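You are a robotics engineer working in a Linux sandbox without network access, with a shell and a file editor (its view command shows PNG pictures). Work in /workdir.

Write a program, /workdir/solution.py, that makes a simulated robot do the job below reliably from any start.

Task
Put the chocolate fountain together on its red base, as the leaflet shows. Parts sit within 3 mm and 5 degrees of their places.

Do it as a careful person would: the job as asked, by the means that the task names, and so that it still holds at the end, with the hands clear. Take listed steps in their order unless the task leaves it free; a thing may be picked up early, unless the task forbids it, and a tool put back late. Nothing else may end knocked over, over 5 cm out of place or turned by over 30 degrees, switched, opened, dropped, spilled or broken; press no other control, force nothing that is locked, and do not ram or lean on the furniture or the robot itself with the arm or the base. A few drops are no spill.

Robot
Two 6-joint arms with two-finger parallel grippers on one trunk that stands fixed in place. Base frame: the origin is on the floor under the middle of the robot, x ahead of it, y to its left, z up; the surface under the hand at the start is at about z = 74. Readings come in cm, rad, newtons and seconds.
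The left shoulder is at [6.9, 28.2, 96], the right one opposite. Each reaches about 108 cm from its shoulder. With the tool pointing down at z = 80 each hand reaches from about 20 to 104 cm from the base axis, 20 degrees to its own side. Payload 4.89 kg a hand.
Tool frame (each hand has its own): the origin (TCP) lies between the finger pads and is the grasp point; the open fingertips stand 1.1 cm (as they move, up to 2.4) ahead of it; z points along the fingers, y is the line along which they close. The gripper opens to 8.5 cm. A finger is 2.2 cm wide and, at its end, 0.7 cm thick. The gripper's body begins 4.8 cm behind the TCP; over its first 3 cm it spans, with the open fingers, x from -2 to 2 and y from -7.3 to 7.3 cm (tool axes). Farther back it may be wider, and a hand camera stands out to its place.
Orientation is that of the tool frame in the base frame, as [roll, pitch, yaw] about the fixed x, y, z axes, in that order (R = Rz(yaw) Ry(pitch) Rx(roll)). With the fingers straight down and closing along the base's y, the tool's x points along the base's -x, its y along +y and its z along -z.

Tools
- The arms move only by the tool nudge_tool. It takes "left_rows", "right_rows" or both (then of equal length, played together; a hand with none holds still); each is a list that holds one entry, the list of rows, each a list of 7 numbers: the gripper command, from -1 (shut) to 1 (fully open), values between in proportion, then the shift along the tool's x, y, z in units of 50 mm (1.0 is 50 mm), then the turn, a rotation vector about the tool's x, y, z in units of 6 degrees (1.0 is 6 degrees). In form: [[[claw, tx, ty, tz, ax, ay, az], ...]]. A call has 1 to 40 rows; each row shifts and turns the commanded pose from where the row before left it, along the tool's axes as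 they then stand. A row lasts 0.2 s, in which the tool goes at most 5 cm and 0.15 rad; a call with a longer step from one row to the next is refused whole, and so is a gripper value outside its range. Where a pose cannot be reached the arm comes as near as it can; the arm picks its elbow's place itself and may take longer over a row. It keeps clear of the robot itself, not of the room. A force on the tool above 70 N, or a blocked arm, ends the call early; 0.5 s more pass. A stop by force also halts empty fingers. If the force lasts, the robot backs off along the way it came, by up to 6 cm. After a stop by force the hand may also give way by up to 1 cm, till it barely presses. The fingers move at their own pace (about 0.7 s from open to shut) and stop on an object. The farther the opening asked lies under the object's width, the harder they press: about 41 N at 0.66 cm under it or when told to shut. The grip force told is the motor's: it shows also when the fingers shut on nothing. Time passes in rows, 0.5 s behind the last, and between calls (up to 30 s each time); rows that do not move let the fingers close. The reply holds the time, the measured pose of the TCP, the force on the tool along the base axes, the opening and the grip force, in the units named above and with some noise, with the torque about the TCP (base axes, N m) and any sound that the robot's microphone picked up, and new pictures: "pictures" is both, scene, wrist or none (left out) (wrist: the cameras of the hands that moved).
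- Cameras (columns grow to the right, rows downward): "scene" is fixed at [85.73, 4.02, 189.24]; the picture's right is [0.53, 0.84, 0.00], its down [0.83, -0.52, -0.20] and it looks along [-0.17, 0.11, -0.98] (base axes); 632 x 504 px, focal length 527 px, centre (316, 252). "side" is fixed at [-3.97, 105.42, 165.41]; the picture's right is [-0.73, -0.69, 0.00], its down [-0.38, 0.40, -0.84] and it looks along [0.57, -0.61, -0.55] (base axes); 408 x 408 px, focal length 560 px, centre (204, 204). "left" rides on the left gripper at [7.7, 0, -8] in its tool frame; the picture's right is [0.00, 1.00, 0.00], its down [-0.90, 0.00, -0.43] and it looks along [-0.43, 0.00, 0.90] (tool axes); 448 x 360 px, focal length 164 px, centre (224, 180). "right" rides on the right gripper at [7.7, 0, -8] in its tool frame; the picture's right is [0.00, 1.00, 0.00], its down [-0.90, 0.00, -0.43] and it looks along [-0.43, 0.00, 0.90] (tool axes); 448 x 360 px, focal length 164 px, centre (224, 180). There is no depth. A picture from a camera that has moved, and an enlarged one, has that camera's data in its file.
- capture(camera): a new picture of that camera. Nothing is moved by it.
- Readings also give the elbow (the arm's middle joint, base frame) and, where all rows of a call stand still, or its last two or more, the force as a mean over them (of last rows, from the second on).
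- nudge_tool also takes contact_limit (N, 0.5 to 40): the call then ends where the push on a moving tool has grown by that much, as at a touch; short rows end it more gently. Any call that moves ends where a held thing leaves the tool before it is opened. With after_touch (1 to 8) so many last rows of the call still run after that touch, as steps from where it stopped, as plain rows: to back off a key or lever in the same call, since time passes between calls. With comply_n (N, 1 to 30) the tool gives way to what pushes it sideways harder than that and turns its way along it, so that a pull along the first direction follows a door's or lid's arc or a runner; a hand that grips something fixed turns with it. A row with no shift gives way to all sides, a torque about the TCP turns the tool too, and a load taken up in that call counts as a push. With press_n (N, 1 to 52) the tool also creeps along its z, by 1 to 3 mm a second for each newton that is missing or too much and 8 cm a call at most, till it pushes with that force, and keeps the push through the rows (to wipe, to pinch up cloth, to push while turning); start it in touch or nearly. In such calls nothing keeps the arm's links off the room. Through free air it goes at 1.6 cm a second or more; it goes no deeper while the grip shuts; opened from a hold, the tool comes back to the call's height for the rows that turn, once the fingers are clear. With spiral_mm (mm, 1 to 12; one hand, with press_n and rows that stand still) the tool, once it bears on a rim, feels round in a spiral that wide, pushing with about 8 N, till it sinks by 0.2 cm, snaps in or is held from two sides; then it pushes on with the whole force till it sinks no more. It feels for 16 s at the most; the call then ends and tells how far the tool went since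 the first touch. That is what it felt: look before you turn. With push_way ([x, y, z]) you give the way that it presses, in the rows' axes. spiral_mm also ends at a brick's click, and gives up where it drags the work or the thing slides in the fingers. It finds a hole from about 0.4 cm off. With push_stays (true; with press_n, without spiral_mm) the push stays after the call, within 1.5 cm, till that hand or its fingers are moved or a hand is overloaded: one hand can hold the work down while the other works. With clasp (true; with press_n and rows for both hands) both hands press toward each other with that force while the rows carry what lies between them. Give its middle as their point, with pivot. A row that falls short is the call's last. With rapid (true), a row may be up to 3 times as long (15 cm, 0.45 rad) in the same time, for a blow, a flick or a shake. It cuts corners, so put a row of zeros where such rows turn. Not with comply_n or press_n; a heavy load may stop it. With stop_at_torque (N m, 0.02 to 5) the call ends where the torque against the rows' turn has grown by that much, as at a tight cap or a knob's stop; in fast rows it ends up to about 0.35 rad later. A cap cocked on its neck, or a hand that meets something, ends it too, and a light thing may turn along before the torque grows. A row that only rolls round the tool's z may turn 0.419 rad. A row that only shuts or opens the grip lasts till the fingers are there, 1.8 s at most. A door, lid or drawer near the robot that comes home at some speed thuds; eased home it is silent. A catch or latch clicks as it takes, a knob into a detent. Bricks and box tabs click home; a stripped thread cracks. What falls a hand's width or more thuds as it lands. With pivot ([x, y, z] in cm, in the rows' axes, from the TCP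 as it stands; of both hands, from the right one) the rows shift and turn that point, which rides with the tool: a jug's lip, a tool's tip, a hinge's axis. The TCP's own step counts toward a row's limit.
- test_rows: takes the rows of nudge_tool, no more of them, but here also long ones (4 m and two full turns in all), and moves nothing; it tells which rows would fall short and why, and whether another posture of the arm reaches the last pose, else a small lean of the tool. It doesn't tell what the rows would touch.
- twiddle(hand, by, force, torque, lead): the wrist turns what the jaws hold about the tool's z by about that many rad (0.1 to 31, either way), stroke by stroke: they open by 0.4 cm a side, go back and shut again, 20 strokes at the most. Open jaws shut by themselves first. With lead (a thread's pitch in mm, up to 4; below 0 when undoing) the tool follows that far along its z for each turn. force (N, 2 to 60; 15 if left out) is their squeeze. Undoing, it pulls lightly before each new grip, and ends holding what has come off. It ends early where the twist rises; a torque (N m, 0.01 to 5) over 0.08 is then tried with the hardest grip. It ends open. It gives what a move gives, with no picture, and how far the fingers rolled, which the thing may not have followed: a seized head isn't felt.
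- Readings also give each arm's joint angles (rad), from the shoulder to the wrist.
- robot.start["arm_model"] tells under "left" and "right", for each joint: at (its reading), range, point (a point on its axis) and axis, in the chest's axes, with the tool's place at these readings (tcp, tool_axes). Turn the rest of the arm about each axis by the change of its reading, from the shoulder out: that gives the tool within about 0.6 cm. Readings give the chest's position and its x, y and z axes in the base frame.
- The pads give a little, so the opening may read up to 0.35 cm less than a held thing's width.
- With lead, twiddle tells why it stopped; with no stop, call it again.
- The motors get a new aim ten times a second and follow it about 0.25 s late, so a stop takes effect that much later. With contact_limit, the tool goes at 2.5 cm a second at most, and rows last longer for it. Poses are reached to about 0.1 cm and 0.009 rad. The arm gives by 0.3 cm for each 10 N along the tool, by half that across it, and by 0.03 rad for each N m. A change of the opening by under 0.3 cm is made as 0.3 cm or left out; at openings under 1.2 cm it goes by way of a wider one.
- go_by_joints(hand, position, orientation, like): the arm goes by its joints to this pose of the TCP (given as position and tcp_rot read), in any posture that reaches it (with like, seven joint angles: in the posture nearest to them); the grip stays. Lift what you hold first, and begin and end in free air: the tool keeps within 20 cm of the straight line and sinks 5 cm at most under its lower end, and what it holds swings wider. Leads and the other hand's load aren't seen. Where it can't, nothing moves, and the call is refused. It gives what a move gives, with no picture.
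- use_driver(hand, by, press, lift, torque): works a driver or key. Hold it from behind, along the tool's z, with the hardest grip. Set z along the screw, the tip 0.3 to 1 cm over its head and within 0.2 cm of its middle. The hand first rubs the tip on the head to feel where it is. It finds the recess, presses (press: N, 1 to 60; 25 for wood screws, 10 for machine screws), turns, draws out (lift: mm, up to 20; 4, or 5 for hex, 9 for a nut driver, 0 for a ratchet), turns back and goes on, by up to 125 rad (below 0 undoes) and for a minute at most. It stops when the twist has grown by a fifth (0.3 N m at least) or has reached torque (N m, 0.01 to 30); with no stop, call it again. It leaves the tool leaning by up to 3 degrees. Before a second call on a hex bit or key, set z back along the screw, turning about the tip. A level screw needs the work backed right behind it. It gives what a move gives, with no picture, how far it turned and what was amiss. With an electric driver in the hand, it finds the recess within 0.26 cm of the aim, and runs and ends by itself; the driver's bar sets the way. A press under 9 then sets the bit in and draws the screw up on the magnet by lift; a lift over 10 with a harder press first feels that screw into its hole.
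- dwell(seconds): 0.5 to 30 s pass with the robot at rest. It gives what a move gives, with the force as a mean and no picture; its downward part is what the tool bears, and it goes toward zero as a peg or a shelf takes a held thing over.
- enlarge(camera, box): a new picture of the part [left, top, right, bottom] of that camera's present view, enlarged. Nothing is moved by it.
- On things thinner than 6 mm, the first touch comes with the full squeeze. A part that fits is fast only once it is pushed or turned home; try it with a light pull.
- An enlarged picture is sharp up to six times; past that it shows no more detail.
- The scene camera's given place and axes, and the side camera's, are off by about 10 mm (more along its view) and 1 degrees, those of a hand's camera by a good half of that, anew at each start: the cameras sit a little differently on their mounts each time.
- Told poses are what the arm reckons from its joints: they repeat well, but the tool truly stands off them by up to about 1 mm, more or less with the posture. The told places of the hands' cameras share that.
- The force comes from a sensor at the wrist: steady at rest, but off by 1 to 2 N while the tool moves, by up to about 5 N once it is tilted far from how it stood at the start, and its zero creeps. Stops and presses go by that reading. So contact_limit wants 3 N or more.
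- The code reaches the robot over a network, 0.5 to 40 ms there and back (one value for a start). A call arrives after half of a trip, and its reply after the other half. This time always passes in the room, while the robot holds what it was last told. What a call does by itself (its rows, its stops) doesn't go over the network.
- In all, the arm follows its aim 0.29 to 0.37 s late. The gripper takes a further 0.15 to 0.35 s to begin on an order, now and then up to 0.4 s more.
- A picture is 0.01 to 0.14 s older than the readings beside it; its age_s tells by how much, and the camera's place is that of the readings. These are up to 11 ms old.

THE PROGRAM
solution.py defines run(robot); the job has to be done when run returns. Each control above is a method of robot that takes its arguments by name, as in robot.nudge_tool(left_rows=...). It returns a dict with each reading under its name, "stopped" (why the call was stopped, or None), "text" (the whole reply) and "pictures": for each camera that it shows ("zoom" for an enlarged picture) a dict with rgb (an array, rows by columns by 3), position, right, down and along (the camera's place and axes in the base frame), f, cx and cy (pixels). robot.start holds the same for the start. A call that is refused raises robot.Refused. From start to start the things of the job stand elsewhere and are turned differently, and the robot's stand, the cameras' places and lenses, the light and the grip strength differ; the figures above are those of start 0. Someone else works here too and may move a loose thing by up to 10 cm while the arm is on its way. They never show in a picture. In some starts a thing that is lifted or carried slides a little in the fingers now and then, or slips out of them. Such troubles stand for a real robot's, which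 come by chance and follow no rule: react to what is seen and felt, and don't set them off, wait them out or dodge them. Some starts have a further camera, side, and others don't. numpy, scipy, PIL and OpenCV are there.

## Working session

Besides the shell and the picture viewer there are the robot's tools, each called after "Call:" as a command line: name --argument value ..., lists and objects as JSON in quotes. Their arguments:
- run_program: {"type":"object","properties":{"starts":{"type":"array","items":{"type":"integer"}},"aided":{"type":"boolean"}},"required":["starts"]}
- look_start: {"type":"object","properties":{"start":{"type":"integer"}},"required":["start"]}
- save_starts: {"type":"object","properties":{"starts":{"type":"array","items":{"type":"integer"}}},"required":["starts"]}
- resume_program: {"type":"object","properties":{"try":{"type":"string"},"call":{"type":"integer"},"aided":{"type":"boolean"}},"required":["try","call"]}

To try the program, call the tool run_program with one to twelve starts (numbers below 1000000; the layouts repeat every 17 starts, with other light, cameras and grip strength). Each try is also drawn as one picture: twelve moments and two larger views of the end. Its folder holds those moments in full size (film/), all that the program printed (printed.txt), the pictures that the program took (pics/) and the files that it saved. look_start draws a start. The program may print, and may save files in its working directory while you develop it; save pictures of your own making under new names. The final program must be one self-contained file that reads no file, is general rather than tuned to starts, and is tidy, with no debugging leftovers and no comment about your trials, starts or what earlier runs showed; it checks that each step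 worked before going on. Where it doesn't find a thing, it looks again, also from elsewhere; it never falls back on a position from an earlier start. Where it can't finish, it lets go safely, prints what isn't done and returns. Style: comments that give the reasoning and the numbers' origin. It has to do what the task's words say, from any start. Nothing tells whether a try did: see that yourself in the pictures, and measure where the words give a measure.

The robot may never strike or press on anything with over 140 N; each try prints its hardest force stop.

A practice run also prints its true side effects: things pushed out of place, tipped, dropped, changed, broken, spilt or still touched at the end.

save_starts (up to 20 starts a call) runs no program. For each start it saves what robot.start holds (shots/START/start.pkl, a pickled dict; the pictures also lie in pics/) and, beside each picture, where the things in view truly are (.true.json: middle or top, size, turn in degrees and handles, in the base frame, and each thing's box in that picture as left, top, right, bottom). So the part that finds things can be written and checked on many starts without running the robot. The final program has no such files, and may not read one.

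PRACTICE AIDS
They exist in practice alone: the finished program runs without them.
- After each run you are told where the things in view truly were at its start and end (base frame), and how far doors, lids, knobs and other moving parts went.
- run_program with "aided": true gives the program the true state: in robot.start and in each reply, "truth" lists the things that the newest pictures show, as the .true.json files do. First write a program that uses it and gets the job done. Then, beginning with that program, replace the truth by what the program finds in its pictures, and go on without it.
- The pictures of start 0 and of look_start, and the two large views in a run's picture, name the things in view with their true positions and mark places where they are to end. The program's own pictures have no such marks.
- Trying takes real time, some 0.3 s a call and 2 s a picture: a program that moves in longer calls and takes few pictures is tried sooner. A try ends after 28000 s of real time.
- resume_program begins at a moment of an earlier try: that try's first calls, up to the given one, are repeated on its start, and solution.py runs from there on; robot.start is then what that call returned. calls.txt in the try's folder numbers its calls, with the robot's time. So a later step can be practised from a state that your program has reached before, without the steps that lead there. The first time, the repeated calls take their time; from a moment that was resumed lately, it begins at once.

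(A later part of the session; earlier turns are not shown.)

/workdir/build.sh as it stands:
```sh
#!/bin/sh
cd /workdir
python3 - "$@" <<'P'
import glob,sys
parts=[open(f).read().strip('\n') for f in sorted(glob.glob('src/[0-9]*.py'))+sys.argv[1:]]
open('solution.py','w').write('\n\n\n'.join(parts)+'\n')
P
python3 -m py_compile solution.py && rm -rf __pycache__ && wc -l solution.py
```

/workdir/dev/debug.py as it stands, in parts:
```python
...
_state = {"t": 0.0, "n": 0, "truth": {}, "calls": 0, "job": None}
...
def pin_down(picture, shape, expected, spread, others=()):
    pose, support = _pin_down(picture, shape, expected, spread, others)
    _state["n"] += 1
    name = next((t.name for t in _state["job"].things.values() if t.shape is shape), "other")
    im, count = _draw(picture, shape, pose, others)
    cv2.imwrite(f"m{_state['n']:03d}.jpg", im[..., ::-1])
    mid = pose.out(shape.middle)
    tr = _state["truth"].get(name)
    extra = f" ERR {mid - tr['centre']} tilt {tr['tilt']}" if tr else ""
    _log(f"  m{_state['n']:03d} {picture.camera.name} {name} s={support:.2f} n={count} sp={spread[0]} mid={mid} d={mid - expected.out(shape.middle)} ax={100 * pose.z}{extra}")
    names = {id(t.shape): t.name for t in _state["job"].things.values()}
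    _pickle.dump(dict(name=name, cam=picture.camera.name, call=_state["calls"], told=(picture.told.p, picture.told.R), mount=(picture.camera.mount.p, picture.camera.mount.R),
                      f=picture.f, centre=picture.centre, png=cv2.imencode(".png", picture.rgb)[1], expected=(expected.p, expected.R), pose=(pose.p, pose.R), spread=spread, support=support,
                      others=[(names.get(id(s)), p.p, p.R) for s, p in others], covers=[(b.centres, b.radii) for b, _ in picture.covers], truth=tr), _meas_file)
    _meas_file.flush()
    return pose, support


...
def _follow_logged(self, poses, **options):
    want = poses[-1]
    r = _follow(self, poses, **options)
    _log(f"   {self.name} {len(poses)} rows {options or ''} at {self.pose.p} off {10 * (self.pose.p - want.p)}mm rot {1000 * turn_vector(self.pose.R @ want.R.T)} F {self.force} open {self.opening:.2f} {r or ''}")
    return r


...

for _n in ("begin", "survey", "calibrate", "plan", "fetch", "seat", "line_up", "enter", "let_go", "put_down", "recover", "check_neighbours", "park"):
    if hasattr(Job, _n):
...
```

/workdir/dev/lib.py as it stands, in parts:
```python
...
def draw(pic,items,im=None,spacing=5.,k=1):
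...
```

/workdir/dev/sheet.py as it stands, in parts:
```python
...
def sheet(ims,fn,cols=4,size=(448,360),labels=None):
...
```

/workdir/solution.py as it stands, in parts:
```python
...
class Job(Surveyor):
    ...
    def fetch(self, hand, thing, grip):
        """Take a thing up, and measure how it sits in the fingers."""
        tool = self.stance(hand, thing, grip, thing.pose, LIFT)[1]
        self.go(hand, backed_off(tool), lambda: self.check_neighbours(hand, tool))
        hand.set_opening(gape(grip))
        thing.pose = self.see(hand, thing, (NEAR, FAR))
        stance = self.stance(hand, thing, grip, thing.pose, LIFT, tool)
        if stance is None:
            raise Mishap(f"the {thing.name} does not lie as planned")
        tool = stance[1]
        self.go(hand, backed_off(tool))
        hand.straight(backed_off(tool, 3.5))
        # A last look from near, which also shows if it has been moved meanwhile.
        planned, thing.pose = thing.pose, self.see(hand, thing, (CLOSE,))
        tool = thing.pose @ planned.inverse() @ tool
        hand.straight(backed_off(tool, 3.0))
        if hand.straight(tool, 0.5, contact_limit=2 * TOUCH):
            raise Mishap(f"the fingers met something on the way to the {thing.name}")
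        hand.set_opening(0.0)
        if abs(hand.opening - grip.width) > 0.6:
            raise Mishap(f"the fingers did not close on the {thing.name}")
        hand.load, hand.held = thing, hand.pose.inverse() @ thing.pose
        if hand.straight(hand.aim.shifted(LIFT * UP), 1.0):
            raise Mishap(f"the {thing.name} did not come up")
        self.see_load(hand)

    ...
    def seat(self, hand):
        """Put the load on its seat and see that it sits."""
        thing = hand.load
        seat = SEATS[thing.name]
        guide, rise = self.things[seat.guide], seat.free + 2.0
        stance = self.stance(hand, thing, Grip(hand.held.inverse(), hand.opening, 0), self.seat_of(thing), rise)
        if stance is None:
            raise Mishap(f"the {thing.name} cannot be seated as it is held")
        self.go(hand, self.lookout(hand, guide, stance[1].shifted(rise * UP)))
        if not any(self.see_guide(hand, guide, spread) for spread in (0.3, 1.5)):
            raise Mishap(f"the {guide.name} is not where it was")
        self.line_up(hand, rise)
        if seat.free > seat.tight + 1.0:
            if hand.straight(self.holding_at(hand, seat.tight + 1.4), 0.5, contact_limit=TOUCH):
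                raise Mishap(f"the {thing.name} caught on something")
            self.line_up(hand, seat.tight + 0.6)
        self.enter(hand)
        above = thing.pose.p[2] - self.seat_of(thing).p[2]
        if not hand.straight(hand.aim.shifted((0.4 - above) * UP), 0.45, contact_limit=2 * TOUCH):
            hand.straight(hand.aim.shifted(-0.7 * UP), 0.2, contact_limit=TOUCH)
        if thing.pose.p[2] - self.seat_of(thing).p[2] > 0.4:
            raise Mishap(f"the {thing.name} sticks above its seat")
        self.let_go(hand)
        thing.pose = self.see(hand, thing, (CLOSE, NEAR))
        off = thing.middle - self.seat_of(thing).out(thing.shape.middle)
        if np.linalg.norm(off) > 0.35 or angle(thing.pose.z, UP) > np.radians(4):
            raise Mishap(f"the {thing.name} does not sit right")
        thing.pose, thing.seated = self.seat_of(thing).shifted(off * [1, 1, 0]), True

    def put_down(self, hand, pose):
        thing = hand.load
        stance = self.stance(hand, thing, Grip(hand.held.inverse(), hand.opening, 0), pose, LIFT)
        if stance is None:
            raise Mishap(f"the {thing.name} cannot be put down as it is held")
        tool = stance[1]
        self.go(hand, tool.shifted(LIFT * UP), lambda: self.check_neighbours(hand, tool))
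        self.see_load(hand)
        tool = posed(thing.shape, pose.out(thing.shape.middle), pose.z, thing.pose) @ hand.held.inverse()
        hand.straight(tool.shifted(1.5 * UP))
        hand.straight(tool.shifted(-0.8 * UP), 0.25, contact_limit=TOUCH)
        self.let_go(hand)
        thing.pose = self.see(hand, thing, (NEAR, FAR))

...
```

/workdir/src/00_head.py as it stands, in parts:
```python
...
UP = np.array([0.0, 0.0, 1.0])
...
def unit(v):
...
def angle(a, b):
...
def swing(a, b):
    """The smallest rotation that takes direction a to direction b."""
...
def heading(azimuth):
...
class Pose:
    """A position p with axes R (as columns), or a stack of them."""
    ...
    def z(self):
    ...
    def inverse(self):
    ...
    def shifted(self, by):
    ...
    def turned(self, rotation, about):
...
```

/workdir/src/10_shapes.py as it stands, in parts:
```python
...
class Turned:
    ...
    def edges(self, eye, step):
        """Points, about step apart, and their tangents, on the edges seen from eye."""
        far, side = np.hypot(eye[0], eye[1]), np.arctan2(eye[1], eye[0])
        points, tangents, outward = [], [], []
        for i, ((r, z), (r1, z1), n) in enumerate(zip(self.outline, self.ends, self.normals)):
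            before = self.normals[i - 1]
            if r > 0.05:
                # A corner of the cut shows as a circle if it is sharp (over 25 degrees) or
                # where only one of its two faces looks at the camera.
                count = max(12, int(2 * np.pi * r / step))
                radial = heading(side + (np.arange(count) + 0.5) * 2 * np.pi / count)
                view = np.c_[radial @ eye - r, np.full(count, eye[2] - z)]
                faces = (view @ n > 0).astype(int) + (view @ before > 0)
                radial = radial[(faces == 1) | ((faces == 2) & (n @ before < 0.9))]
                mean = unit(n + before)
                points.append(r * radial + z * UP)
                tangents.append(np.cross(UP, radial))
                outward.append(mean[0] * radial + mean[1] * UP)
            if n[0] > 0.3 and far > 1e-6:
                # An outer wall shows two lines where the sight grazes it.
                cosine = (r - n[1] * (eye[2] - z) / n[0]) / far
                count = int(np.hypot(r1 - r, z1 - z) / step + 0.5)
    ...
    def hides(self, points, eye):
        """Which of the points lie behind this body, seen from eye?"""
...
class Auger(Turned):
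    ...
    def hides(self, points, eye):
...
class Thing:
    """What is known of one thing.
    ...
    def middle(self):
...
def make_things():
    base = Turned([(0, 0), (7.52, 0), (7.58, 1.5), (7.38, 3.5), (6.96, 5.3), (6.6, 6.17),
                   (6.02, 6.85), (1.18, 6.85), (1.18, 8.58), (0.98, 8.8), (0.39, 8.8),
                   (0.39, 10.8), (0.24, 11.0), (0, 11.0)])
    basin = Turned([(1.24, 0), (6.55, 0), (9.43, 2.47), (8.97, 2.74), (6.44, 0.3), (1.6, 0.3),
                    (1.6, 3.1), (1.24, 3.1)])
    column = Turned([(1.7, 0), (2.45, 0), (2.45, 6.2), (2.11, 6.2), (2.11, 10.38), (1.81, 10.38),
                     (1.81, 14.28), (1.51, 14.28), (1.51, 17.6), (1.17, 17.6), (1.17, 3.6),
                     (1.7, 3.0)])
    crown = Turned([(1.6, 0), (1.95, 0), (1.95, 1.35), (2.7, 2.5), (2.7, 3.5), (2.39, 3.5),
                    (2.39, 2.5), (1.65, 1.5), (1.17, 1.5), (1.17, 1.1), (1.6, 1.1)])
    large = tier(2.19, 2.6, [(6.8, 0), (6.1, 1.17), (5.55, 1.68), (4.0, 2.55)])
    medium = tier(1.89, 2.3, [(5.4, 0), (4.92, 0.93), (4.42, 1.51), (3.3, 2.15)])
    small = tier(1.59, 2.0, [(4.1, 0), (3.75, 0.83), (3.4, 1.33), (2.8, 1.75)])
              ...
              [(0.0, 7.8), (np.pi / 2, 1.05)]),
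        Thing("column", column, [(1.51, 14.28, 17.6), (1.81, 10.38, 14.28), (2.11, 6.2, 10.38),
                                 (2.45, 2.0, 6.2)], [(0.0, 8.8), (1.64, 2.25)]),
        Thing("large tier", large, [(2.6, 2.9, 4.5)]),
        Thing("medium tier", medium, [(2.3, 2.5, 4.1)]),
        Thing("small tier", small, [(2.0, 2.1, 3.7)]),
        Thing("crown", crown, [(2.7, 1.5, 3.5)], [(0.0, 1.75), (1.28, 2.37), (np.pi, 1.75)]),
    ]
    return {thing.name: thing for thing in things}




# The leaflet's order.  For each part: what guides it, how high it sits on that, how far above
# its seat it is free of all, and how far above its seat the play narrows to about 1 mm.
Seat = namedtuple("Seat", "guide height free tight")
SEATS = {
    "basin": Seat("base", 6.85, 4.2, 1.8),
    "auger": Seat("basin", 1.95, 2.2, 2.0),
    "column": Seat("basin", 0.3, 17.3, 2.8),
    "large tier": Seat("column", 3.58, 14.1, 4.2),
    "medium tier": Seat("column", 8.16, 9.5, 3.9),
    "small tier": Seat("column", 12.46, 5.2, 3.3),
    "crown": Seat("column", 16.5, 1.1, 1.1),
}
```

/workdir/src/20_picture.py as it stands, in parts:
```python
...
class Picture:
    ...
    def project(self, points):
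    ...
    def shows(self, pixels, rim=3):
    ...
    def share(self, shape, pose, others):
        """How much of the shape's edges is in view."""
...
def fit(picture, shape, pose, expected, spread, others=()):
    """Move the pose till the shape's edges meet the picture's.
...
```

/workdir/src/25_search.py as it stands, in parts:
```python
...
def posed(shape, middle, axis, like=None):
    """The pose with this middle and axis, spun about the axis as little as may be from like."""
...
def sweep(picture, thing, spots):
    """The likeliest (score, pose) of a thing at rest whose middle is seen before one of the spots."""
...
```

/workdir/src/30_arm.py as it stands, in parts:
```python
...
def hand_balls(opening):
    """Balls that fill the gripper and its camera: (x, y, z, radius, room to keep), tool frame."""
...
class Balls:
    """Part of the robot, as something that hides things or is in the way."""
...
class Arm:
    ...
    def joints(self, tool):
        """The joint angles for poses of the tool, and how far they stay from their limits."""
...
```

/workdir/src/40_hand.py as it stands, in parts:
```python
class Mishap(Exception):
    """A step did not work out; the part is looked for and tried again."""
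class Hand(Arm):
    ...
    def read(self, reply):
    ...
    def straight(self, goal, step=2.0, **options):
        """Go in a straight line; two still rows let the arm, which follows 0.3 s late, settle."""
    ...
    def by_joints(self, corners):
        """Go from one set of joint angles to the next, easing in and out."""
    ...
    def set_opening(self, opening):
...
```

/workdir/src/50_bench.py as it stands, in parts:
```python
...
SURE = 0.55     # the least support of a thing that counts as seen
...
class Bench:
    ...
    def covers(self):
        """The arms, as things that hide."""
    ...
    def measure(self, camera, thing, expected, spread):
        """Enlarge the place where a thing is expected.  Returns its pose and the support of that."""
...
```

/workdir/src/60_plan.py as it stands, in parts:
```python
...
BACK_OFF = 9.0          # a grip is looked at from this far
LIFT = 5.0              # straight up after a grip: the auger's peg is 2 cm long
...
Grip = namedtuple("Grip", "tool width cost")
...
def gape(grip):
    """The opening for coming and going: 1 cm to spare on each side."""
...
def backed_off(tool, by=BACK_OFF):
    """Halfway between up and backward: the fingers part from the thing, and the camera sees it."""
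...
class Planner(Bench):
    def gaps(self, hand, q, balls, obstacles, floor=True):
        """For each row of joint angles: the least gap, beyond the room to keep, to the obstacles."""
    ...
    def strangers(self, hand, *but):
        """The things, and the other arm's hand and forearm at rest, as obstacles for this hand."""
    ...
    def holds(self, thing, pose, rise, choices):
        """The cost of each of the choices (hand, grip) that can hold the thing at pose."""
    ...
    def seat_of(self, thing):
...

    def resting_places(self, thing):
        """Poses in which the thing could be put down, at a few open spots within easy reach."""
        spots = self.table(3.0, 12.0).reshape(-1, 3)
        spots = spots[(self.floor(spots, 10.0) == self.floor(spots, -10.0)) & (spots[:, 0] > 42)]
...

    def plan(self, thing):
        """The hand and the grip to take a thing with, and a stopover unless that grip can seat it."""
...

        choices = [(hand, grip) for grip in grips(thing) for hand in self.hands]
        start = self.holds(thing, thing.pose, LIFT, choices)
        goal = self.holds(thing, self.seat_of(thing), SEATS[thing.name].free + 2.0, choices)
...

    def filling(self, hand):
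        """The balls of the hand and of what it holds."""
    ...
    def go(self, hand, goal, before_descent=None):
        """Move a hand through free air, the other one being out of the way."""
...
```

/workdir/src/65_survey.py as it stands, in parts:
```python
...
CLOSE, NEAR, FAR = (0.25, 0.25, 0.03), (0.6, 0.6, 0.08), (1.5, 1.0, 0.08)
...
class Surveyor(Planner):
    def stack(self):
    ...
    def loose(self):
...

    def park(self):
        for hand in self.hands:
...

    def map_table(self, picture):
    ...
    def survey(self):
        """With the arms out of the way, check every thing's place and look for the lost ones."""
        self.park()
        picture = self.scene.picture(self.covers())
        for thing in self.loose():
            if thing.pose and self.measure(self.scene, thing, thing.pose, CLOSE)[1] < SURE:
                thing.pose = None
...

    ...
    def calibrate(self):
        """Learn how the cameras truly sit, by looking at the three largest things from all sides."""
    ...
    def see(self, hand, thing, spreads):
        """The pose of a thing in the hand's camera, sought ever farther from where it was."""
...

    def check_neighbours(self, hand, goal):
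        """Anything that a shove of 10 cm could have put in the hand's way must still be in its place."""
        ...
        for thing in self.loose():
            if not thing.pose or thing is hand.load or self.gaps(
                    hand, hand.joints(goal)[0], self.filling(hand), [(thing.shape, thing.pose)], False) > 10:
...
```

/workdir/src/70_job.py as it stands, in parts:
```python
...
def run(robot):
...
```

View /workdir/pics/a.png

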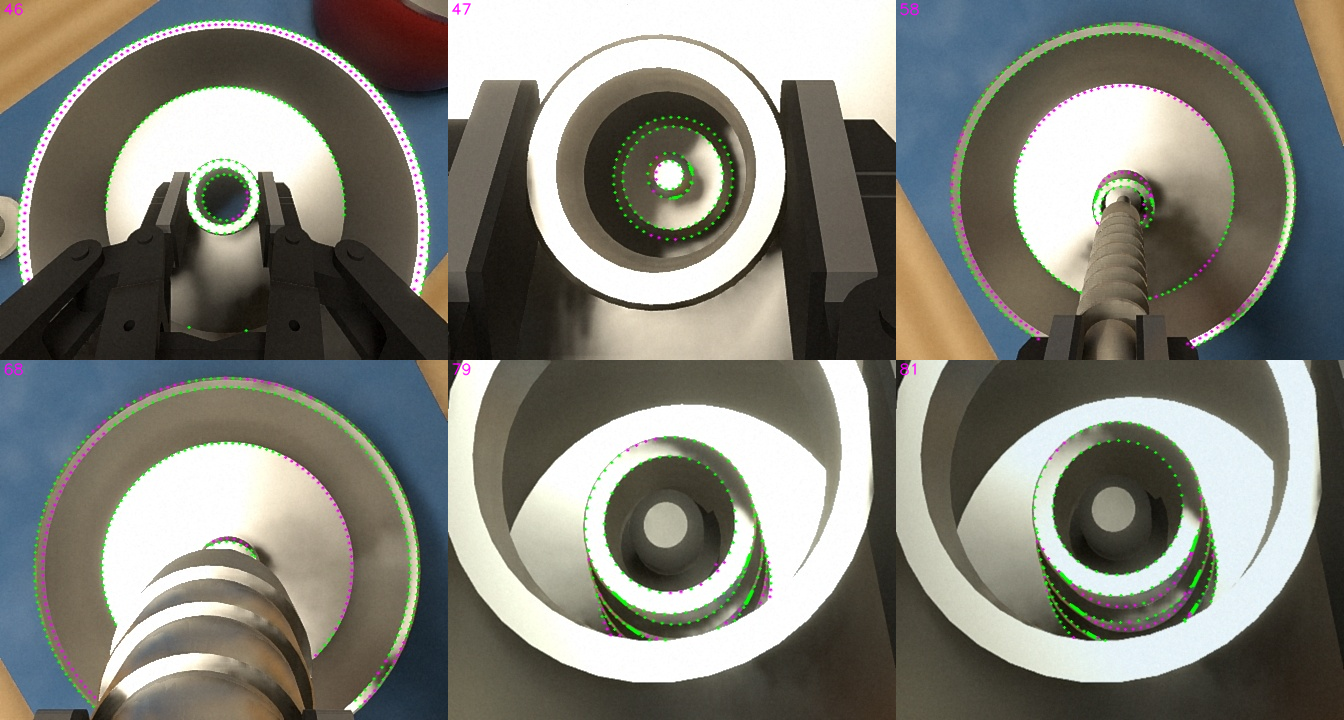

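```bash
cd /workdir/dev && cat > replay.py <<'E'
from lib import *
class Cam:
    def __init__(s,name,mount): s.name,s.mount,s.hand=name,mount,name!='scene'
def load(run):
    out=[];f=open(f'{here}/../runs/{run}/meas.pkl','rb')
    while True:
        try: out.append(pickle.load(f))
        except Exception: break
    return out
TH=make_things()
def pic(m,mount=None):
    R=m['told'][1]
    d=dict(rgb=cv2.imdecode(m['png'],1),right=R[:,0],down=R[:,1],along=R[:,2],position=m['told'][0],f=m['f'],cx=m['centre'][0]+.5,cy=m['centre'][1]+.5)
    return Picture(d,Cam(m['cam'],Pose(*(mount or m['mount']))),[(Balls(c,r),Pose([0,0,0])) for c,r in m['covers']])
def others(m): return [(TH[n].shape,Pose(p,R)) for n,p,R in m['others'] if n]
E
cat > hough.py <<'E'
from replay import *
def hough(ms,name,rr,zz,mounts):
    acc=np.zeros((len(zz),len(rr)));cnt=acc*0
    a=heading(np.linspace(0,2*np.pi,60,endpoint=False))
    for m in ms:
        if m['name']!=name or m['cam']=='scene' or m['support']<.6: continue
        p=pic(m,mounts[m['cam']]);sh=TH[name].shape
        pose=Pose(*m['pose']);tr=m['truth']
        eye=p.pose.p
        pose=(p.pose@(Pose(*m['told'])@Pose(*m['mount'])).inverse())@pose
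        mid=pose.out(sh.middle)
        if abs(mid[2]-76.6)>.6: continue
        s=(mid-eye)/(mid-eye)[2];mid=mid+(75+sh.middle[2]-mid[2])*s
        pose=fit(p,sh,posed(sh,mid,UP),posed(sh,mid,UP),(.3,.001,.0001),others(m))
        P=pose.out(rr[None,:,None,None]*a[None,None]+zz[:,None,None,None]*UP);T=np.cross(UP,a)
        u=p.project(P);run=unit(p.project(P+.01*T)-u);n=np.stack([run[...,1],-run[...,0]],-1)
        ok=p.shows(u)&~p.covers[0][0].hides(P[len(zz)//2,len(rr)//2],eye)&~p.covers[1][0].hides(P[len(zz)//2,len(rr)//2],eye)
        t=cv2.remap(p.tensor,u.reshape(-1,60,2).astype(np.float32),None,cv2.INTER_LINEAR).reshape(*u.shape[:-1],3)
        e=np.sqrt(np.maximum(t[...,0]*n[...,0]**2+2*t[...,1]*n[...,0]*n[...,1]+t[...,2]*n[...,1]**2,0))
        e=e/(e+15)
        acc+=(e*ok).sum(-1);cnt+=ok.sum(-1)
    return acc/np.maximum(cnt,1)
if __name__=='__main__':
    ms=load('007_start0');mounts={m['cam']:m['mount'] for m in ms}
    ims=[]
    for rr,zz in [(np.arange(8.2,9.8,.02),np.arange(3.4,1.8,-.02)),(np.arange(5.8,7.4,.02),np.arange(1.1,-.5,-.02)),(np.arange(.6,2.2,.02),np.arange(3.9,2.3,-.02))]:
        h=hough(ms,'basin',rr,zz,mounts);im=cv2.applyColorMap(np.uint8(255*(h/h.max())**2),cv2.COLORMAP_JET)[...,::-1]
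        im=cv2.resize(im,None,fx=5,fy=5,interpolation=cv2.INTER_NEAREST)
        o=TH['basin'].shape.outline;cv2.polylines(im,[np.int32(np.c_[(o[:,0]-rr[0])/.02*5+2,(zz[0]-o[:,1])/.02*5+2])],True,(255,255,255))
        ims.append(im)
        mx=(h==cv2.dilate(h,np.ones((9,7))))&(h>.45*h.max())
        print([(round(rr[j],2),round(zz[i],2),round(h[i,j],2)) for i,j in np.argwhere(mx)])
    sheet(ims,'../pics/a.png',3,(400,400))
E
python3 hough.py; cd ..; python3 - <<'E'
import sys;sys.path.insert(0,'dev')
from replay import *
ms=load('007_start0')
ims=[cv2.resize(pic(ms[n-1]).rgb[a:a+120,b:b+150],None,fx=3,fy=3,interpolation=cv2.INTER_CUBIC) for n,a,b in [(46,10,40),(15,0,100),(15,240,150),(58,100,290),(33,120,0),(33,120,290)]]
sheet(ims,'pics/b.png',3)
E
```

```text
[(np.float64(9.3), np.float64(2.7), np.float64(0.54)), (np.float64(8.94), np.float64(2.52), np.float64(0.45)), (np.float64(9.44), np.float64(2.48), np.float64(0.62)), (np.float64(9.12), np.float64(2.16), np.float64(0.4))]
[(np.float64(6.46), np.float64(0.3), np.float64(0.52))]
[(np.float64(1.22), np.float64(3.12), np.float64(0.67)), (np.float64(1.58), np.float64(3.08), np.float64(0.36)), (np.float64(1.6), np.float64(2.66), np.float64(0.35)), (np.float64(1.76), np.float64(2.32), np.float64(0.34))]
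```

View /workdir/pics/a.png

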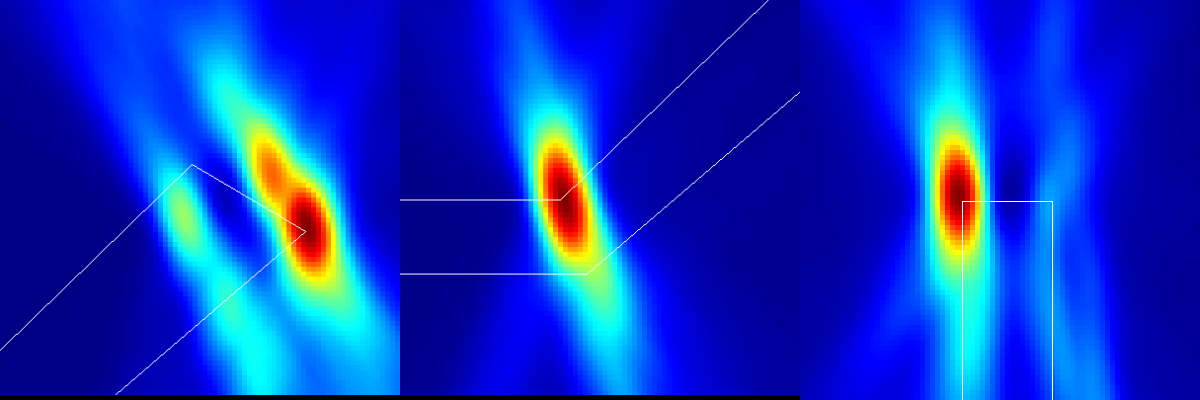

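View /workdir/pics/b.png

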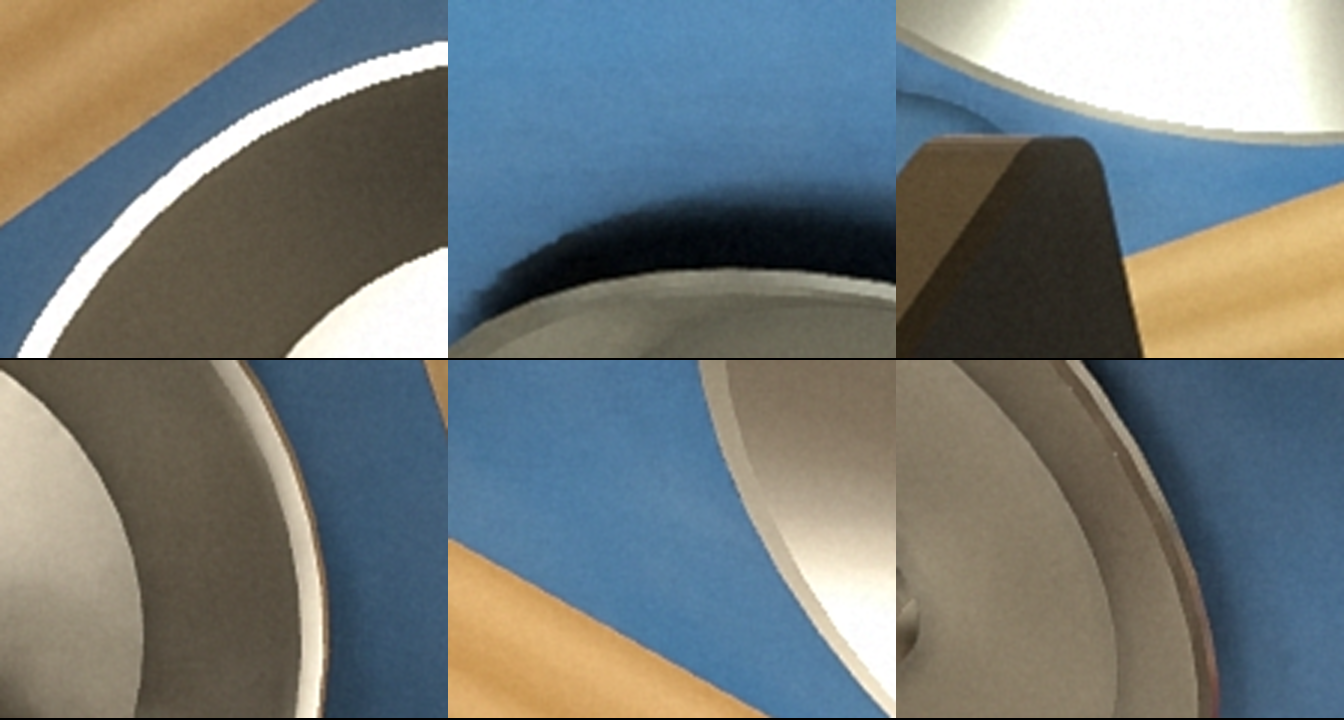

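```bash
cd /workdir && python3 - <<'E'
s=open('src/10_shapes.py').read()
s=s.replace('''[(1.24, 0), (6.55, 0), (9.43, 2.47), (8.97, 2.74), (6.44, 0.3), (1.6, 0.3),
                    (1.6, 3.1), (1.24, 3.1)]''','''[(1.23, 0), (6.55, 0), (9.44, 2.48), (9.3, 2.68), (8.93, 2.55), (6.45, 0.3),
                    (1.6, 0.3), (1.6, 3.1), (1.23, 3.1)]''')
s=s.replace("(over 25 degrees)","(over 21 degrees)").replace("n @ before < 0.9)","n @ before < 0.93)")
open('src/10_shapes.py','w').write(s)
E
cd dev; cat > t1.py <<'E'
from replay import *
ms=load('007_start0');ims=[]
for n in [12,15,18,27,33,39,42,44,45,46,48,52,58,60,66,68,70,62,63,64,65,67,71,77,79,81,83]:
    m=ms[n-1];p=pic(m,ms[-1]['mount'] if m['cam']=='left' else ms[69]['mount']);sh=TH[m['name']].shape
    pose,s=pin_down(p,sh,Pose(*m['expected']),m['spread'],others(m))
    print(n,m['name'],round(m['support'],2),round(s,2),(pose.out(sh.middle)-m['truth']['centre']).round(2),(100*pose.z[:2]).round(2))
    if n in(62,63,64,65,71,70): ims.append(draw(p,[(sh,pose)],spacing=7))
sheet(ims,'../pics/a.png',3)
E
python3 t1.py
```

```text
12 basin 0.74 0.85 [-0.18  0.09 -0.05] [ 0.09 -0.36]
15 basin 0.66 0.78 [-0.11  0.09 -0.06] [ 0.14 -0.14]
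18 basin 0.7 0.84 [-0.03  0.07 -0.03] [ 0.16 -0.26]
27 basin 0.8 0.96 [-0.02 -0.   -0.08] [ 0.41 -0.48]
33 basin 0.75 0.9 [ 0.06  0.01 -0.09] [-0.07 -0.08]
39 basin 0.68 0.81 [ 0.1   0.06 -0.07] [-0.12 -0.09]
42 basin 0.83 0.91 [-0.03  0.02 -0.02] [ 0.35 -0.35]
44 basin 0.7 0.96 [-0.04 -0.01 -0.02] [ 0.15 -0.25]
45 basin 0.69 0.97 [-0.04  0.   -0.03] [ 0.07 -0.2 ]
46 basin 0.68 0.97 [-0.05 -0.01  0.04] [-0.38 -0.78]
48 basin 0.68 0.97 [ 0.02 -0.01 -0.03] [-0.26 -0.05]
52 basin 0.67 0.95 [-0.04  0.05 -0.01] [ 0.07 -0.33]
58 basin 0.7 0.83 [ 0.02  0.06 -0.  ] [ 0.12 -0.04]
60 basin 0.69 0.84 [ 0.02  0.03 -0.01] [ 0.15 -0.09]
66 basin 0.84 0.73 [0.01 0.04 0.01] [ 0.05 -0.05]
68 basin 0.69 0.8 [0.03 0.05 0.02] [ 0.11 -0.07]
70 basin 0.72 0.78 [ 0.03  0.08 -0.01] [ 0.06 -0.07]
62 column 0.85 0.85 [0.01 0.02 0.17] [0.11 0.3 ]
63 column 0.84 0.84 [0.04 0.01 0.38] [0.6  0.51]
64 column 0.77 0.77 [0.04 0.02 0.15] [0.32 0.21]
65 column 0.74 0.74 [ 0.04  0.04 -0.05] [-0.07  0.1 ]
67 column 0.76 0.76 [ 0.   -0.02  0.02] [ 0.61 -0.21]
71 column 0.75 0.75 [-0.01  0.02  0.  ] [ 0.28 -0.56]
77 column 0.81 0.81 [-0.04  0.08 -0.13] [0.31 0.28]
79 column 0.86 0.86 [ 0.03  0.18 -0.02] [-0.22 -0.68]
81 column 0.84 0.84 [-0.02  0.08 -0.13] [0.27 0.22]
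83 column 0.84 0.84 [ 0.03  0.21 -0.04] [-0.2  -0.69]
```

View /workdir/pics/a.png

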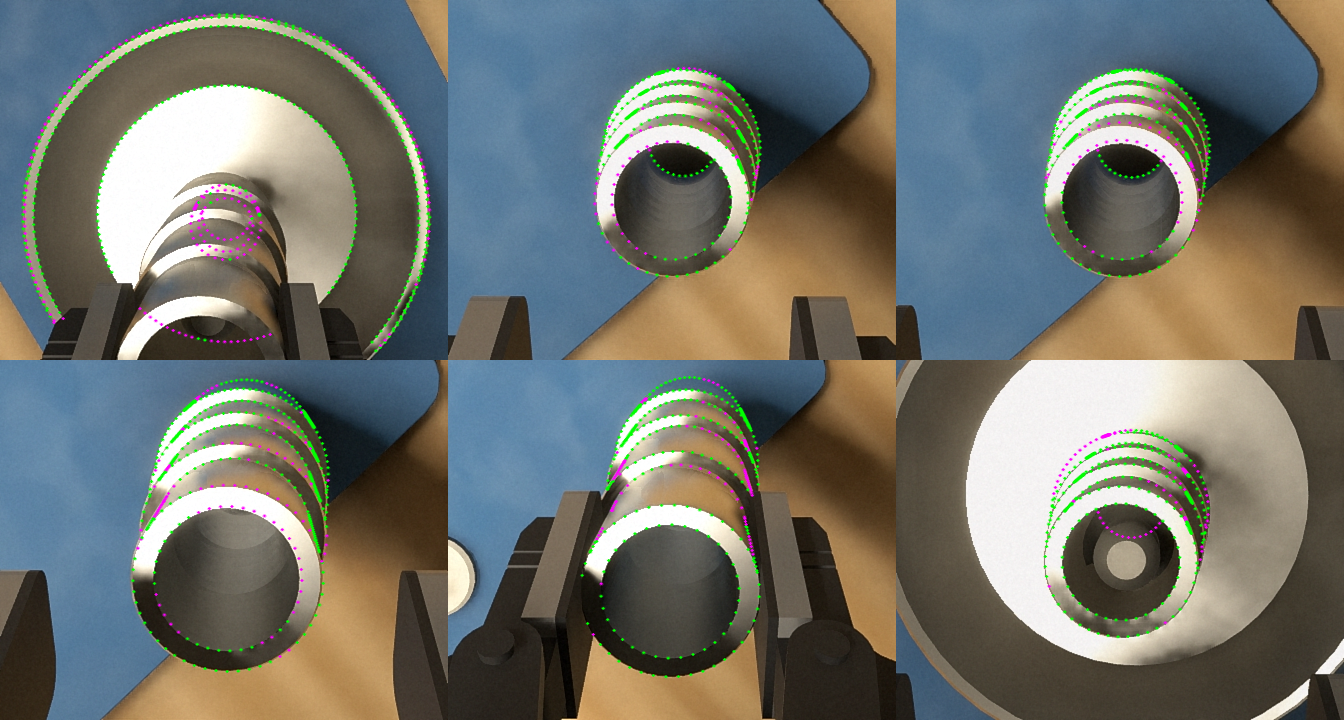

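```bash
cd /workdir && python3 - <<'E'
s=open('src/10_shapes.py').read()
a=s.index("    return {thing.name: thing for thing in things}")
s=s[:a]+'''    return {thing.name: thing for thing in things}


# The leaflet's order.  For each part: what guides it, how high it sits on that, how far above
# its seat it is free of all, how far above its seat the play narrows to about 1 mm, and at
# what height in the part its close bore begins.
Seat = namedtuple("Seat", "guide height free tight mouth")
SEATS = {
    "basin": Seat("base", 6.85, 4.2, 1.8, 0.0),
    "auger": Seat("basin", 1.95, 2.2, 2.0, 0.0),
    "column": Seat("basin", 0.3, 17.3, 2.8, 0.0),
    "large tier": Seat("column", 3.58, 14.1, 4.2, 2.62),
    "medium tier": Seat("column", 8.16, 9.5, 3.9, 2.22),
    "small tier": Seat("column", 12.46, 5.2, 3.3, 1.82),
    "crown": Seat("column", 16.5, 1.1, 1.1, 0.0),
}
'''
open('src/10_shapes.py','w').write(s)
E
cat > src/70_job.py <<'E'
# ---------------------------------------------------------------------------------------------
# The job
# ---------------------------------------------------------------------------------------------

TOUCH = 4.0     # N: the force reading is off by up to 2 N while the tool moves
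TRIES = 8       # for each part


class Job(Surveyor):
    def begin(self):
        # The hands start well above all the parts, and their way to the rest leads upward.
        for hand in self.hands:
            hand.by_joints([hand.q, hand.joints(hand.rest)[0]])
        self.map_table(self.scene.picture(self.covers()))
        self.survey()
        self.calibrate()
        self.things["base"].seated = True

    def see_at_rest(self, hand, thing, spreads):
        """Measure a loose thing.  If it stands flat, that tells its lean better than a picture."""
        pose = self.see(hand, thing, spreads)
        if angle(pose.z, UP) < 0.025:
            pose = posed(thing.shape, pose.out(thing.shape.middle), UP, pose)
        thing.pose = pose

    def fetch(self, hand, thing, grip):
        """Take a thing up, and measure how it sits in the fingers."""
        rise = self.clearing(thing)
        tool = self.stance(hand, thing, grip, thing.pose, rise)[1]
        self.go(hand, backed_off(tool), lambda: self.check_neighbours(hand, tool, thing))
        hand.set_opening(gape(grip))
        self.see_at_rest(hand, thing, (NEAR, FAR))
        stance = self.stance(hand, thing, grip, thing.pose, rise, tool)
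        if stance is None:
            raise Mishap(f"the {thing.name} does not lie as planned")
        tool, planned = stance[1], thing.pose
        self.go(hand, backed_off(tool))
        hand.straight(backed_off(tool, 3.5))
        # A last look from near, which also shows if it has been moved meanwhile.
        self.see_at_rest(hand, thing, (CLOSE,))
        tool = thing.pose @ planned.inverse() @ tool
        hand.straight(backed_off(tool, 2.7))
        if hand.straight(tool, 0.5, contact_limit=2 * TOUCH):
            hand.straight(backed_off(tool, 3.5))
            raise Mishap(f"the fingers met something on the way to the {thing.name}")
        hand.set_opening(0.0)
        if abs(hand.opening - grip.width) > 0.6:
            self.let_go(hand, gape(grip))
            raise Mishap(f"the fingers did not close on the {thing.name}")
        hand.load, hand.held = thing, hand.pose.inverse() @ thing.pose
        if hand.straight(hand.aim.shifted(rise * UP), 1.0):
            raise Mishap(f"the {thing.name} did not come up")
        self.see_load(hand)

    def see_load(self, hand):
        hand.load.pose = self.see(hand, hand.load, (CLOSE, (0.5, 0.5, 0.2)))
        hand.held = hand.pose.inverse() @ hand.load.pose

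    def see_guide(self, hand, spread):
        """Measure where the load has to go on; that part's height and plumb axis are known."""
        seat = SEATS[hand.load.name]
        guide = self.things[seat.guide]
        pose, support = self.measure(hand.camera, guide, guide.pose, (spread, 0.1, 0.003))
        if support > SURE:
            entry = (seat.height + seat.tight + seat.mouth) * UP
            self.shift_stack(pose.out(entry) - guide.pose.out(entry))
        return support > SURE

    def lookout(self, hand, hover):
        """The pose at or beside hover from which the load hides least of its guide."""
        load, guide = hand.load, self.things[SEATS[hand.load.name].guide]
        asides = np.vstack([far * heading(np.arange(8) * np.pi / 4) for far in (4, 8, 12)] + [0 * UP])
        fingers, balls, obstacles = hand_balls(hand.opening), self.filling(hand), self.strangers(hand, load)

        def merit(aside):
            tool = hover.shifted(aside)
            q, slack = hand.joints(tool)
            if aside.any() and (slack < 0 or self.gaps(hand, q, balls, obstacles) < 1.0):
                return -1.0
            view = hand.camera.view(tool, [(Balls(fingers[:, :3], fingers[:, 3]), tool)])
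            others = self.others(load, guide) + [(load.shape, tool @ hand.held)]
            return view.share(guide.shape, guide.pose, others) - 0.025 * np.linalg.norm(aside)

        return hover.shifted(max(asides, key=merit))

    def to_seat(self, load):
        """The way from the mouth of the load's bore to where that will be on the seat."""
        mouth = SEATS[load.name].mouth * UP
        return self.seat_of(load).out(mouth) - load.pose.out(mouth)

    def steer(self, hand, height, aside=0.0, step=2.0, **options):
        """Take the load to this height over its seat.

        The arm stays a steady millimetre or so off its aim, so the step is reckoned from the readings.
        """
        return hand.straight(hand.aim.shifted(self.to_seat(hand.load) + aside + height * UP), step, **options)

    def line_up(self, hand, height):
        """Look at the load and its guide, and bring it plumb over that, at this height over its seat."""
        load = hand.load
        for _ in range(4):
            self.see_load(hand)
            self.see_guide(hand, 0.15)
            way, lean = self.to_seat(load), angle(load.pose.z, UP)
            if lean > 0.012 or np.linalg.norm(way[:2]) > 0.2 or height + way[2] > -0.5:
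                # The arm ends most exactly after a straight stretch, so all else comes before that.
                plumb = hand.aim.turned(swing(load.pose.z, UP), load.pose.out(SEATS[load.name].mouth * UP))
                if hand.straight(plumb.shifted(way + (height + 0.8) * UP), 1.5):
                    break
            if lean < 0.04 and np.linalg.norm(way[:2]) < 0.4 and not self.steer(hand, height):
                return
        raise Mishap(f"the {load.name} does not come in line with its seat")

    def slide_on(self, hand):
        """Lower the load through the narrow part of its way.  If it bears on the rim, try beside."""
        load, tight = hand.load, SEATS[hand.load.name].tight
        rings = [far * heading(np.arange(count) * 2 * np.pi / count) for far, count in ((0.1, 6), (0.2, 10))]
        for aside in np.vstack([0 * UP, *rings]):
            if aside.any():
                self.steer(hand, tight + 1.2, aside)
                self.steer(hand, tight + 0.5, aside)
            free = hand.force
            # The arm gives, so going 3.5 mm too far presses with no more than some 15 N.
            stopped = self.steer(hand, tight - 0.35, aside, 0.5)
            if not stopped and (hand.force - free)[2] < TOUCH:
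                above = -self.to_seat(load)[2]
                if not hand.straight(hand.aim.shifted((0.4 - above) * UP), 0.45, contact_limit=2 * TOUCH):
                    hand.straight(hand.aim.shifted(-0.7 * UP), 0.2, contact_limit=TOUCH)
                if self.to_seat(load)[2] > -0.4:
                    return
            if stopped or hand.opening < 0.5:
                break
        raise Mishap(f"the {load.name} does not go down on its seat")

    def let_go(self, hand, opening):
        hand.load = None
        hand.set_opening(opening)
        hand.straight(backed_off(hand.aim, 2.0), 0.7)
        hand.straight(backed_off(hand.aim, BACK_OFF - 2.0))

    def seat(self, hand):
        """Put the load on its seat and see that it sits."""
        thing, seat = hand.load, SEATS[hand.load.name]
        grip, rise = Grip(hand.held.inverse(), hand.opening, 0), seat.free + 2.0
        stance = self.stance(hand, thing, grip, self.seat_of(thing), rise)
        if stance is None:
            raise Mishap(f"the {thing.name} cannot be seated as it is held")
        self.go(hand, self.lookout(hand, stance[1].shifted((rise + 0.8) * UP)))
        if not (self.see_guide(hand, 0.3) or self.see_guide(hand, 1.0)):
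            self.find_stack([hand.camera, self.scene])
            raise Mishap(f"the {seat.guide} was not where it had been")
        self.line_up(hand, rise)
        if self.steer(hand, seat.tight + 1.3, 0.0, 0.5, contact_limit=TOUCH):
            raise Mishap(f"the {thing.name} caught on something")
        self.line_up(hand, seat.tight + 0.5)
        self.slide_on(hand)
        self.let_go(hand, gape(grip))
        thing.pose = self.see(hand, thing, (CLOSE, NEAR))
        if not self.sits(thing):
            raise Mishap(f"the {thing.name} does not sit right")

    def sits(self, thing):
        """Count the thing as seated if it is within the task's 3 mm and 5 degrees of its seat."""
        off = thing.middle - self.seat_of(thing).out(thing.shape.middle)
        if np.linalg.norm(off) < 0.3 and angle(thing.pose.z, UP) < np.radians(4):
            thing.pose, thing.seated = self.seat_of(thing).shifted(off * [1, 1, 0]), True
        return thing.seated

    def put_down(self, hand, pose):
        thing, grip = hand.load, Grip(hand.held.inverse(), hand.opening, 0)
        stance = self.stance(hand, thing, grip, pose, LIFT)
        if stance is None:
            raise Mishap(f"the {thing.name} cannot be put down as it is held")
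        tool = stance[1]
        self.go(hand, tool.shifted(LIFT * UP), lambda: self.check_neighbours(hand, tool, thing))
        self.see_load(hand)
        tool = posed(thing.shape, pose.out(thing.shape.middle), pose.z, thing.pose) @ hand.held.inverse()
        hand.straight(tool.shifted(1.5 * UP))
        hand.straight(tool.shifted(-0.8 * UP), 0.25, contact_limit=TOUCH)
        self.let_go(hand, gape(grip))
        self.see_at_rest(hand, thing, (NEAR, FAR))

    def recover(self):
        for hand in self.hands:
            if hand.load:
                hand.straight(hand.aim.shifted(self.clearing(hand.load) * UP), 0.5, contact_limit=3 * TOUCH)
                if hand.opening > 0.5:
                    return
                hand.load.pose, hand.load = None, None
        self.survey()

    def assemble(self):
        self.begin()
        for name in SEATS:
            thing, tries = self.things[name], 0
            while not thing.seated:
                try:
                    holders = [hand for hand in self.hands if hand.load]
                    if holders:
                        self.see_load(holders[0])
                        self.seat(holders[0])
                        continue
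                    if not thing.pose:
                        raise Mishap(f"the {name} is not to be seen")
                    hand, grip, stopover = self.plan(thing)
                    self.fetch(hand, thing, grip)
                    if stopover:
                        self.put_down(hand, stopover)
                    else:
                        self.seat(hand)
                except Mishap as mishap:
                    print(mishap)
                    tries += 1
                    if tries > 3:
                        raise
                    self.recover()
        self.park()


def run(robot):
    job = Job(robot)
    try:
        job.assemble()
    except Mishap as mishap:
        print(mishap)
E
python3 - <<'E'
s=open('/workdir/src/65_survey.py').read()
s=s.replace('''    def park(self):''','''    def shift_stack(self, by):
        for thing in self.stack():
            thing.pose = thing.pose.shifted(by * [1, 1, 0])

    def find_stack(self, cameras):
        """Look for the stack within a shove's length of its place, by its widest part."""
        widest = max(self.stack(), key=lambda thing: thing.shape.radius)
        aloft = Thing(widest.name, widest.shape, rests=[(0.0, 0.0)])
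        grid = np.mgrid[-11:11:0.4, -11:11:0.4, 0:1].reshape(3, -1).T + widest.middle
        for camera in cameras:
            picture = camera.picture(self.covers(), grid, widest.shape.radius)
            for _, guess in sweep(picture, aloft, grid) if picture else []:
                shift = guess.p - widest.pose.p
                self.shift_stack(shift)
                pose, support = self.measure(camera, widest, widest.pose, (0.5, 0.2, 0.01))
                self.shift_stack(pose.p - widest.pose.p if support > SURE else -shift)
                if support > SURE:
                    return

    def park(self):''')
s=s.replace('''        for thing in self.loose():
            if thing.pose and self.measure(self.scene''','''        if self.stack():
            self.find_stack([self.scene])
        for thing in self.loose():
            if thing.pose and self.measure(self.scene''')
s=s.replace("def check_neighbours(self, hand, goal):","def check_neighbours(self, hand, goal, but):").replace("thing is hand.load or","thing is but or")
open('/workdir/src/65_survey.py','w').write(s)
s=open('/workdir/src/60_plan.py').read()
s=s.replace('''    def resting_places(self''','''    def clearing(self, thing):
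        """How far a thing has to go straight up before it may go sideways."""
        way = self.seat_of(thing).p - thing.pose.p
        on_stack = np.linalg.norm(way[:2]) < 2.5
        return max(LIFT, on_stack * (way[2] + SEATS[thing.name].free + 2.0))

    def resting_places(self''')
s=s.replace("start = self.holds(thing, thing.pose, LIFT, choices)","start = self.holds(thing, thing.pose, self.clearing(thing), choices)")
open('/workdir/src/60_plan.py','w').write(s)
s=open('/workdir/dev/debug.py').read()
s=s.replace('"enter",','"slide_on", "find_stack",').replace("""open {self.opening:.2f} {r or ''}")""","""open {self.opening:.2f} {(r or '')[:25]}", f"miss {10 * _state['job'].to_seat(self.load)}" if self.load else "")""").replace("[(b.centres, b.radii) for b, _ in picture.covers]","[(p.out(b.centres), b.radii) for b, p in picture.covers]")
open('/workdir/dev/debug.py','w').write(s)
E
./build.sh dev/debug.py
```

```text
1714 solution.py
```

Call:
run_program --starts '[0,2,5,8]' --aided true

```text
start 0: the program ran to its end; ended at 657 s after 442 calls; force stops 0; side effects: none; picture: runs/008_start0/film.png
truly, at the start (base frame, cm): fountain base middle [71.5, 10.0, 80.5], turned -90.0 degrees; fountain basin middle [73.5, -11.5, 76.6], turned -90.0 degrees; spiral auger middle [64.0, -25.0, 83.4], turned -90.0 degrees; fountain column middle [79.5, -28.5, 83.8], turned 165.0 degrees; large fountain tier middle [77.0, 30.0, 77.2], turned -90.0 degrees; medium fountain tier middle [65.5, 43.5, 77.0], turned -90.0 degrees; small fountain tier middle [56.0, 26.4, 76.8], turned -171.0 degrees; fountain crown middle [78.5, 51.7, 76.7], turned -131.0 degrees; blue fountain board middle [71.5, 10.0, 75.8], turned -90.0 degrees
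truly, at the end (base frame, cm): fountain base middle [71.5, 10.0, 80.5], turned -90.0 degrees; fountain basin middle [71.5, 10.0, 83.6], turned -31.0 degrees; spiral auger middle [71.5, 10.0, 91.6], turned -24.0 degrees; fountain column middle [71.4, 10.0, 91.2], turned -135.0 degrees; large fountain tier middle [71.5, 10.0, 88.2], turned -105.0 degrees; medium fountain tier middle [71.5, 10.0, 92.6], turned -149.0 degrees; small fountain tier middle [71.4, 10.0, 96.7], turned -111.0 degrees; fountain crown middle [71.4, 10.0, 100.6], turned -163.0 degrees
the right hand does not see the basin
the column does not sit right
the column does not sit right
the column does not sit right
the left arm stopped on its way: stopped in row 6 (left hand): the held thing left the tool; the commanded pose is now the measured one

start 2: the program ran to its end; ended at 207 s after 146 calls; force stops 0; side effects: fountain column is still touched; picture: runs/008_start2/film.png
truly, at the start (base frame, cm): fountain base middle [68.5, 3.3, 80.5], turned -178.0 degrees; fountain basin middle [63.5, -16.5, 76.6], turned -90.0 degrees; spiral auger middle [54.0, -30.0, 83.4], turned -90.0 degrees; fountain column middle [59.6, -51.1, 76.3], turned 5.0 degrees; large fountain tier middle [65.6, 22.8, 77.2], turned -175.0 degrees; medium fountain tier middle [55.5, 45.7, 77.0], turned -118.0 degrees; small fountain tier middle [49.9, 25.8, 76.8], turned 89.0 degrees; fountain crown middle [72.7, 45.9, 76.7], turned 62.0 degrees; fountain leaflet middle [89.4, 36.1, 87.3], turned -90.0 degrees; blue fountain board middle [61.5, 5.0, 75.8], turned -90.0 degrees
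truly, at the end (base frame, cm): fountain base middle [68.5, 3.3, 80.5], turned -178.0 degrees; fountain basin middle [68.5, 3.3, 83.6], turned -105.0 degrees; spiral auger middle [68.5, 3.3, 91.6], turned -62.0 degrees; fountain column middle [59.8, -52.7, 91.3], turned -6.0 degrees; large fountain tier middle [65.6, 22.8, 77.2], turned -175.0 degrees; medium fountain tier middle [55.5, 45.7, 77.0], turned -118.0 degrees; small fountain tier middle [49.9, 25.8, 76.8], turned 89.0 degrees; fountain crown middle [72.7, 45.9, 76.7], turned 62.0 degrees
the right hand does not see the column
the right hand does not see the column
the right hand does not see the column
the right hand does not see the column
the right hand does not see the column

start 5: the program ran to its end; ended at 239 s after 162 calls; force stops 0; side effects: fountain column on the floor; picture: runs/008_start5/film.png
truly, at the start (base frame, cm): fountain base middle [66.5, 10.0, 80.5], turned -90.0 degrees; fountain basin middle [64.0, -9.7, 76.6], turned 80.0 degrees; spiral auger middle [59.0, -25.0, 83.4], turned -90.0 degrees; fountain column middle [95.9, -26.1, 76.2], turned -95.0 degrees; large fountain tier middle [72.0, 30.0, 77.2], turned -90.0 degrees; medium fountain tier middle [63.5, 48.0, 77.0], turned 83.0 degrees; small fountain tier middle [50.2, 21.8, 76.6], turned -147.0 degrees; fountain crown middle [77.6, 53.7, 76.3], turned 104.0 degrees; fountain leaflet middle [93.0, 39.0, 87.3], turned -90.0 degrees; blue fountain board middle [66.5, 10.0, 75.8], turned -90.0 degrees
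truly, at the end (base frame, cm): fountain base middle [66.5, 10.0, 80.5], turned -90.0 degrees; fountain basin middle [66.5, 10.0, 83.6], turned 85.0 degrees; spiral auger middle [66.5, 10.0, 91.6], turned -69.0 degrees; fountain column middle [50.8, -66.0, 2.3], turned -8.0 degrees; large fountain tier middle [72.0, 30.0, 77.2], turned -90.0 degrees; medium fountain tier middle [63.5, 48.0, 77.0], turned 83.0 degrees; small fountain tier middle [50.2, 21.8, 76.6], turned -147.0 degrees; fountain crown middle [77.6, 53.7, 76.3], turned 104.0 degrees
the right arm stopped on its way: stopped in row 29 (right hand): the held thing left the tool; the commanded pose is now the measured one
the column is not to be seen
the column is not to be seen
the column is not to be seen
the column is not to be seen

start 8: the program ran to its end; ended at 480 s after 320 calls; force stops 0; side effects: none; picture: runs/008_start8/film.png
truly, at the start (base frame, cm): fountain base middle [65.4, -2.8, 80.5], turned 180.0 degrees; fountain basin middle [72.3, -24.4, 76.6], turned 119.0 degrees; spiral auger middle [54.0, -35.0, 83.4], turned -90.0 degrees; fountain column middle [56.7, -41.8, 83.8], turned -25.0 degrees; large fountain tier middle [67.0, 20.0, 77.2], turned -90.0 degrees; medium fountain tier middle [55.5, 33.5, 77.0], turned -90.0 degrees; small fountain tier middle [42.6, -12.4, 76.4], turned -54.0 degrees; fountain crown middle [69.3, 44.0, 76.2], turned 87.0 degrees; blue fountain board middle [61.5, 0.0, 75.8], turned -90.0 degrees
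truly, at the end (base frame, cm): fountain base middle [65.4, -2.8, 80.5], turned 180.0 degrees; fountain basin middle [65.4, -2.8, 83.6], turned 134.0 degrees; spiral auger middle [65.4, -2.7, 91.6], turned -66.0 degrees; fountain column middle [65.4, -2.8, 91.2], turned 21.0 degrees; large fountain tier middle [65.5, -2.8, 88.2], turned -90.0 degrees; medium fountain tier middle [65.5, -2.8, 92.6], turned -105.0 degrees; small fountain tier middle [65.4, -2.8, 96.7], turned -114.0 degrees; fountain crown middle [65.4, -2.8, 100.6], turned 57.0 degrees
the column does not sit right
the column was not where it had been
```

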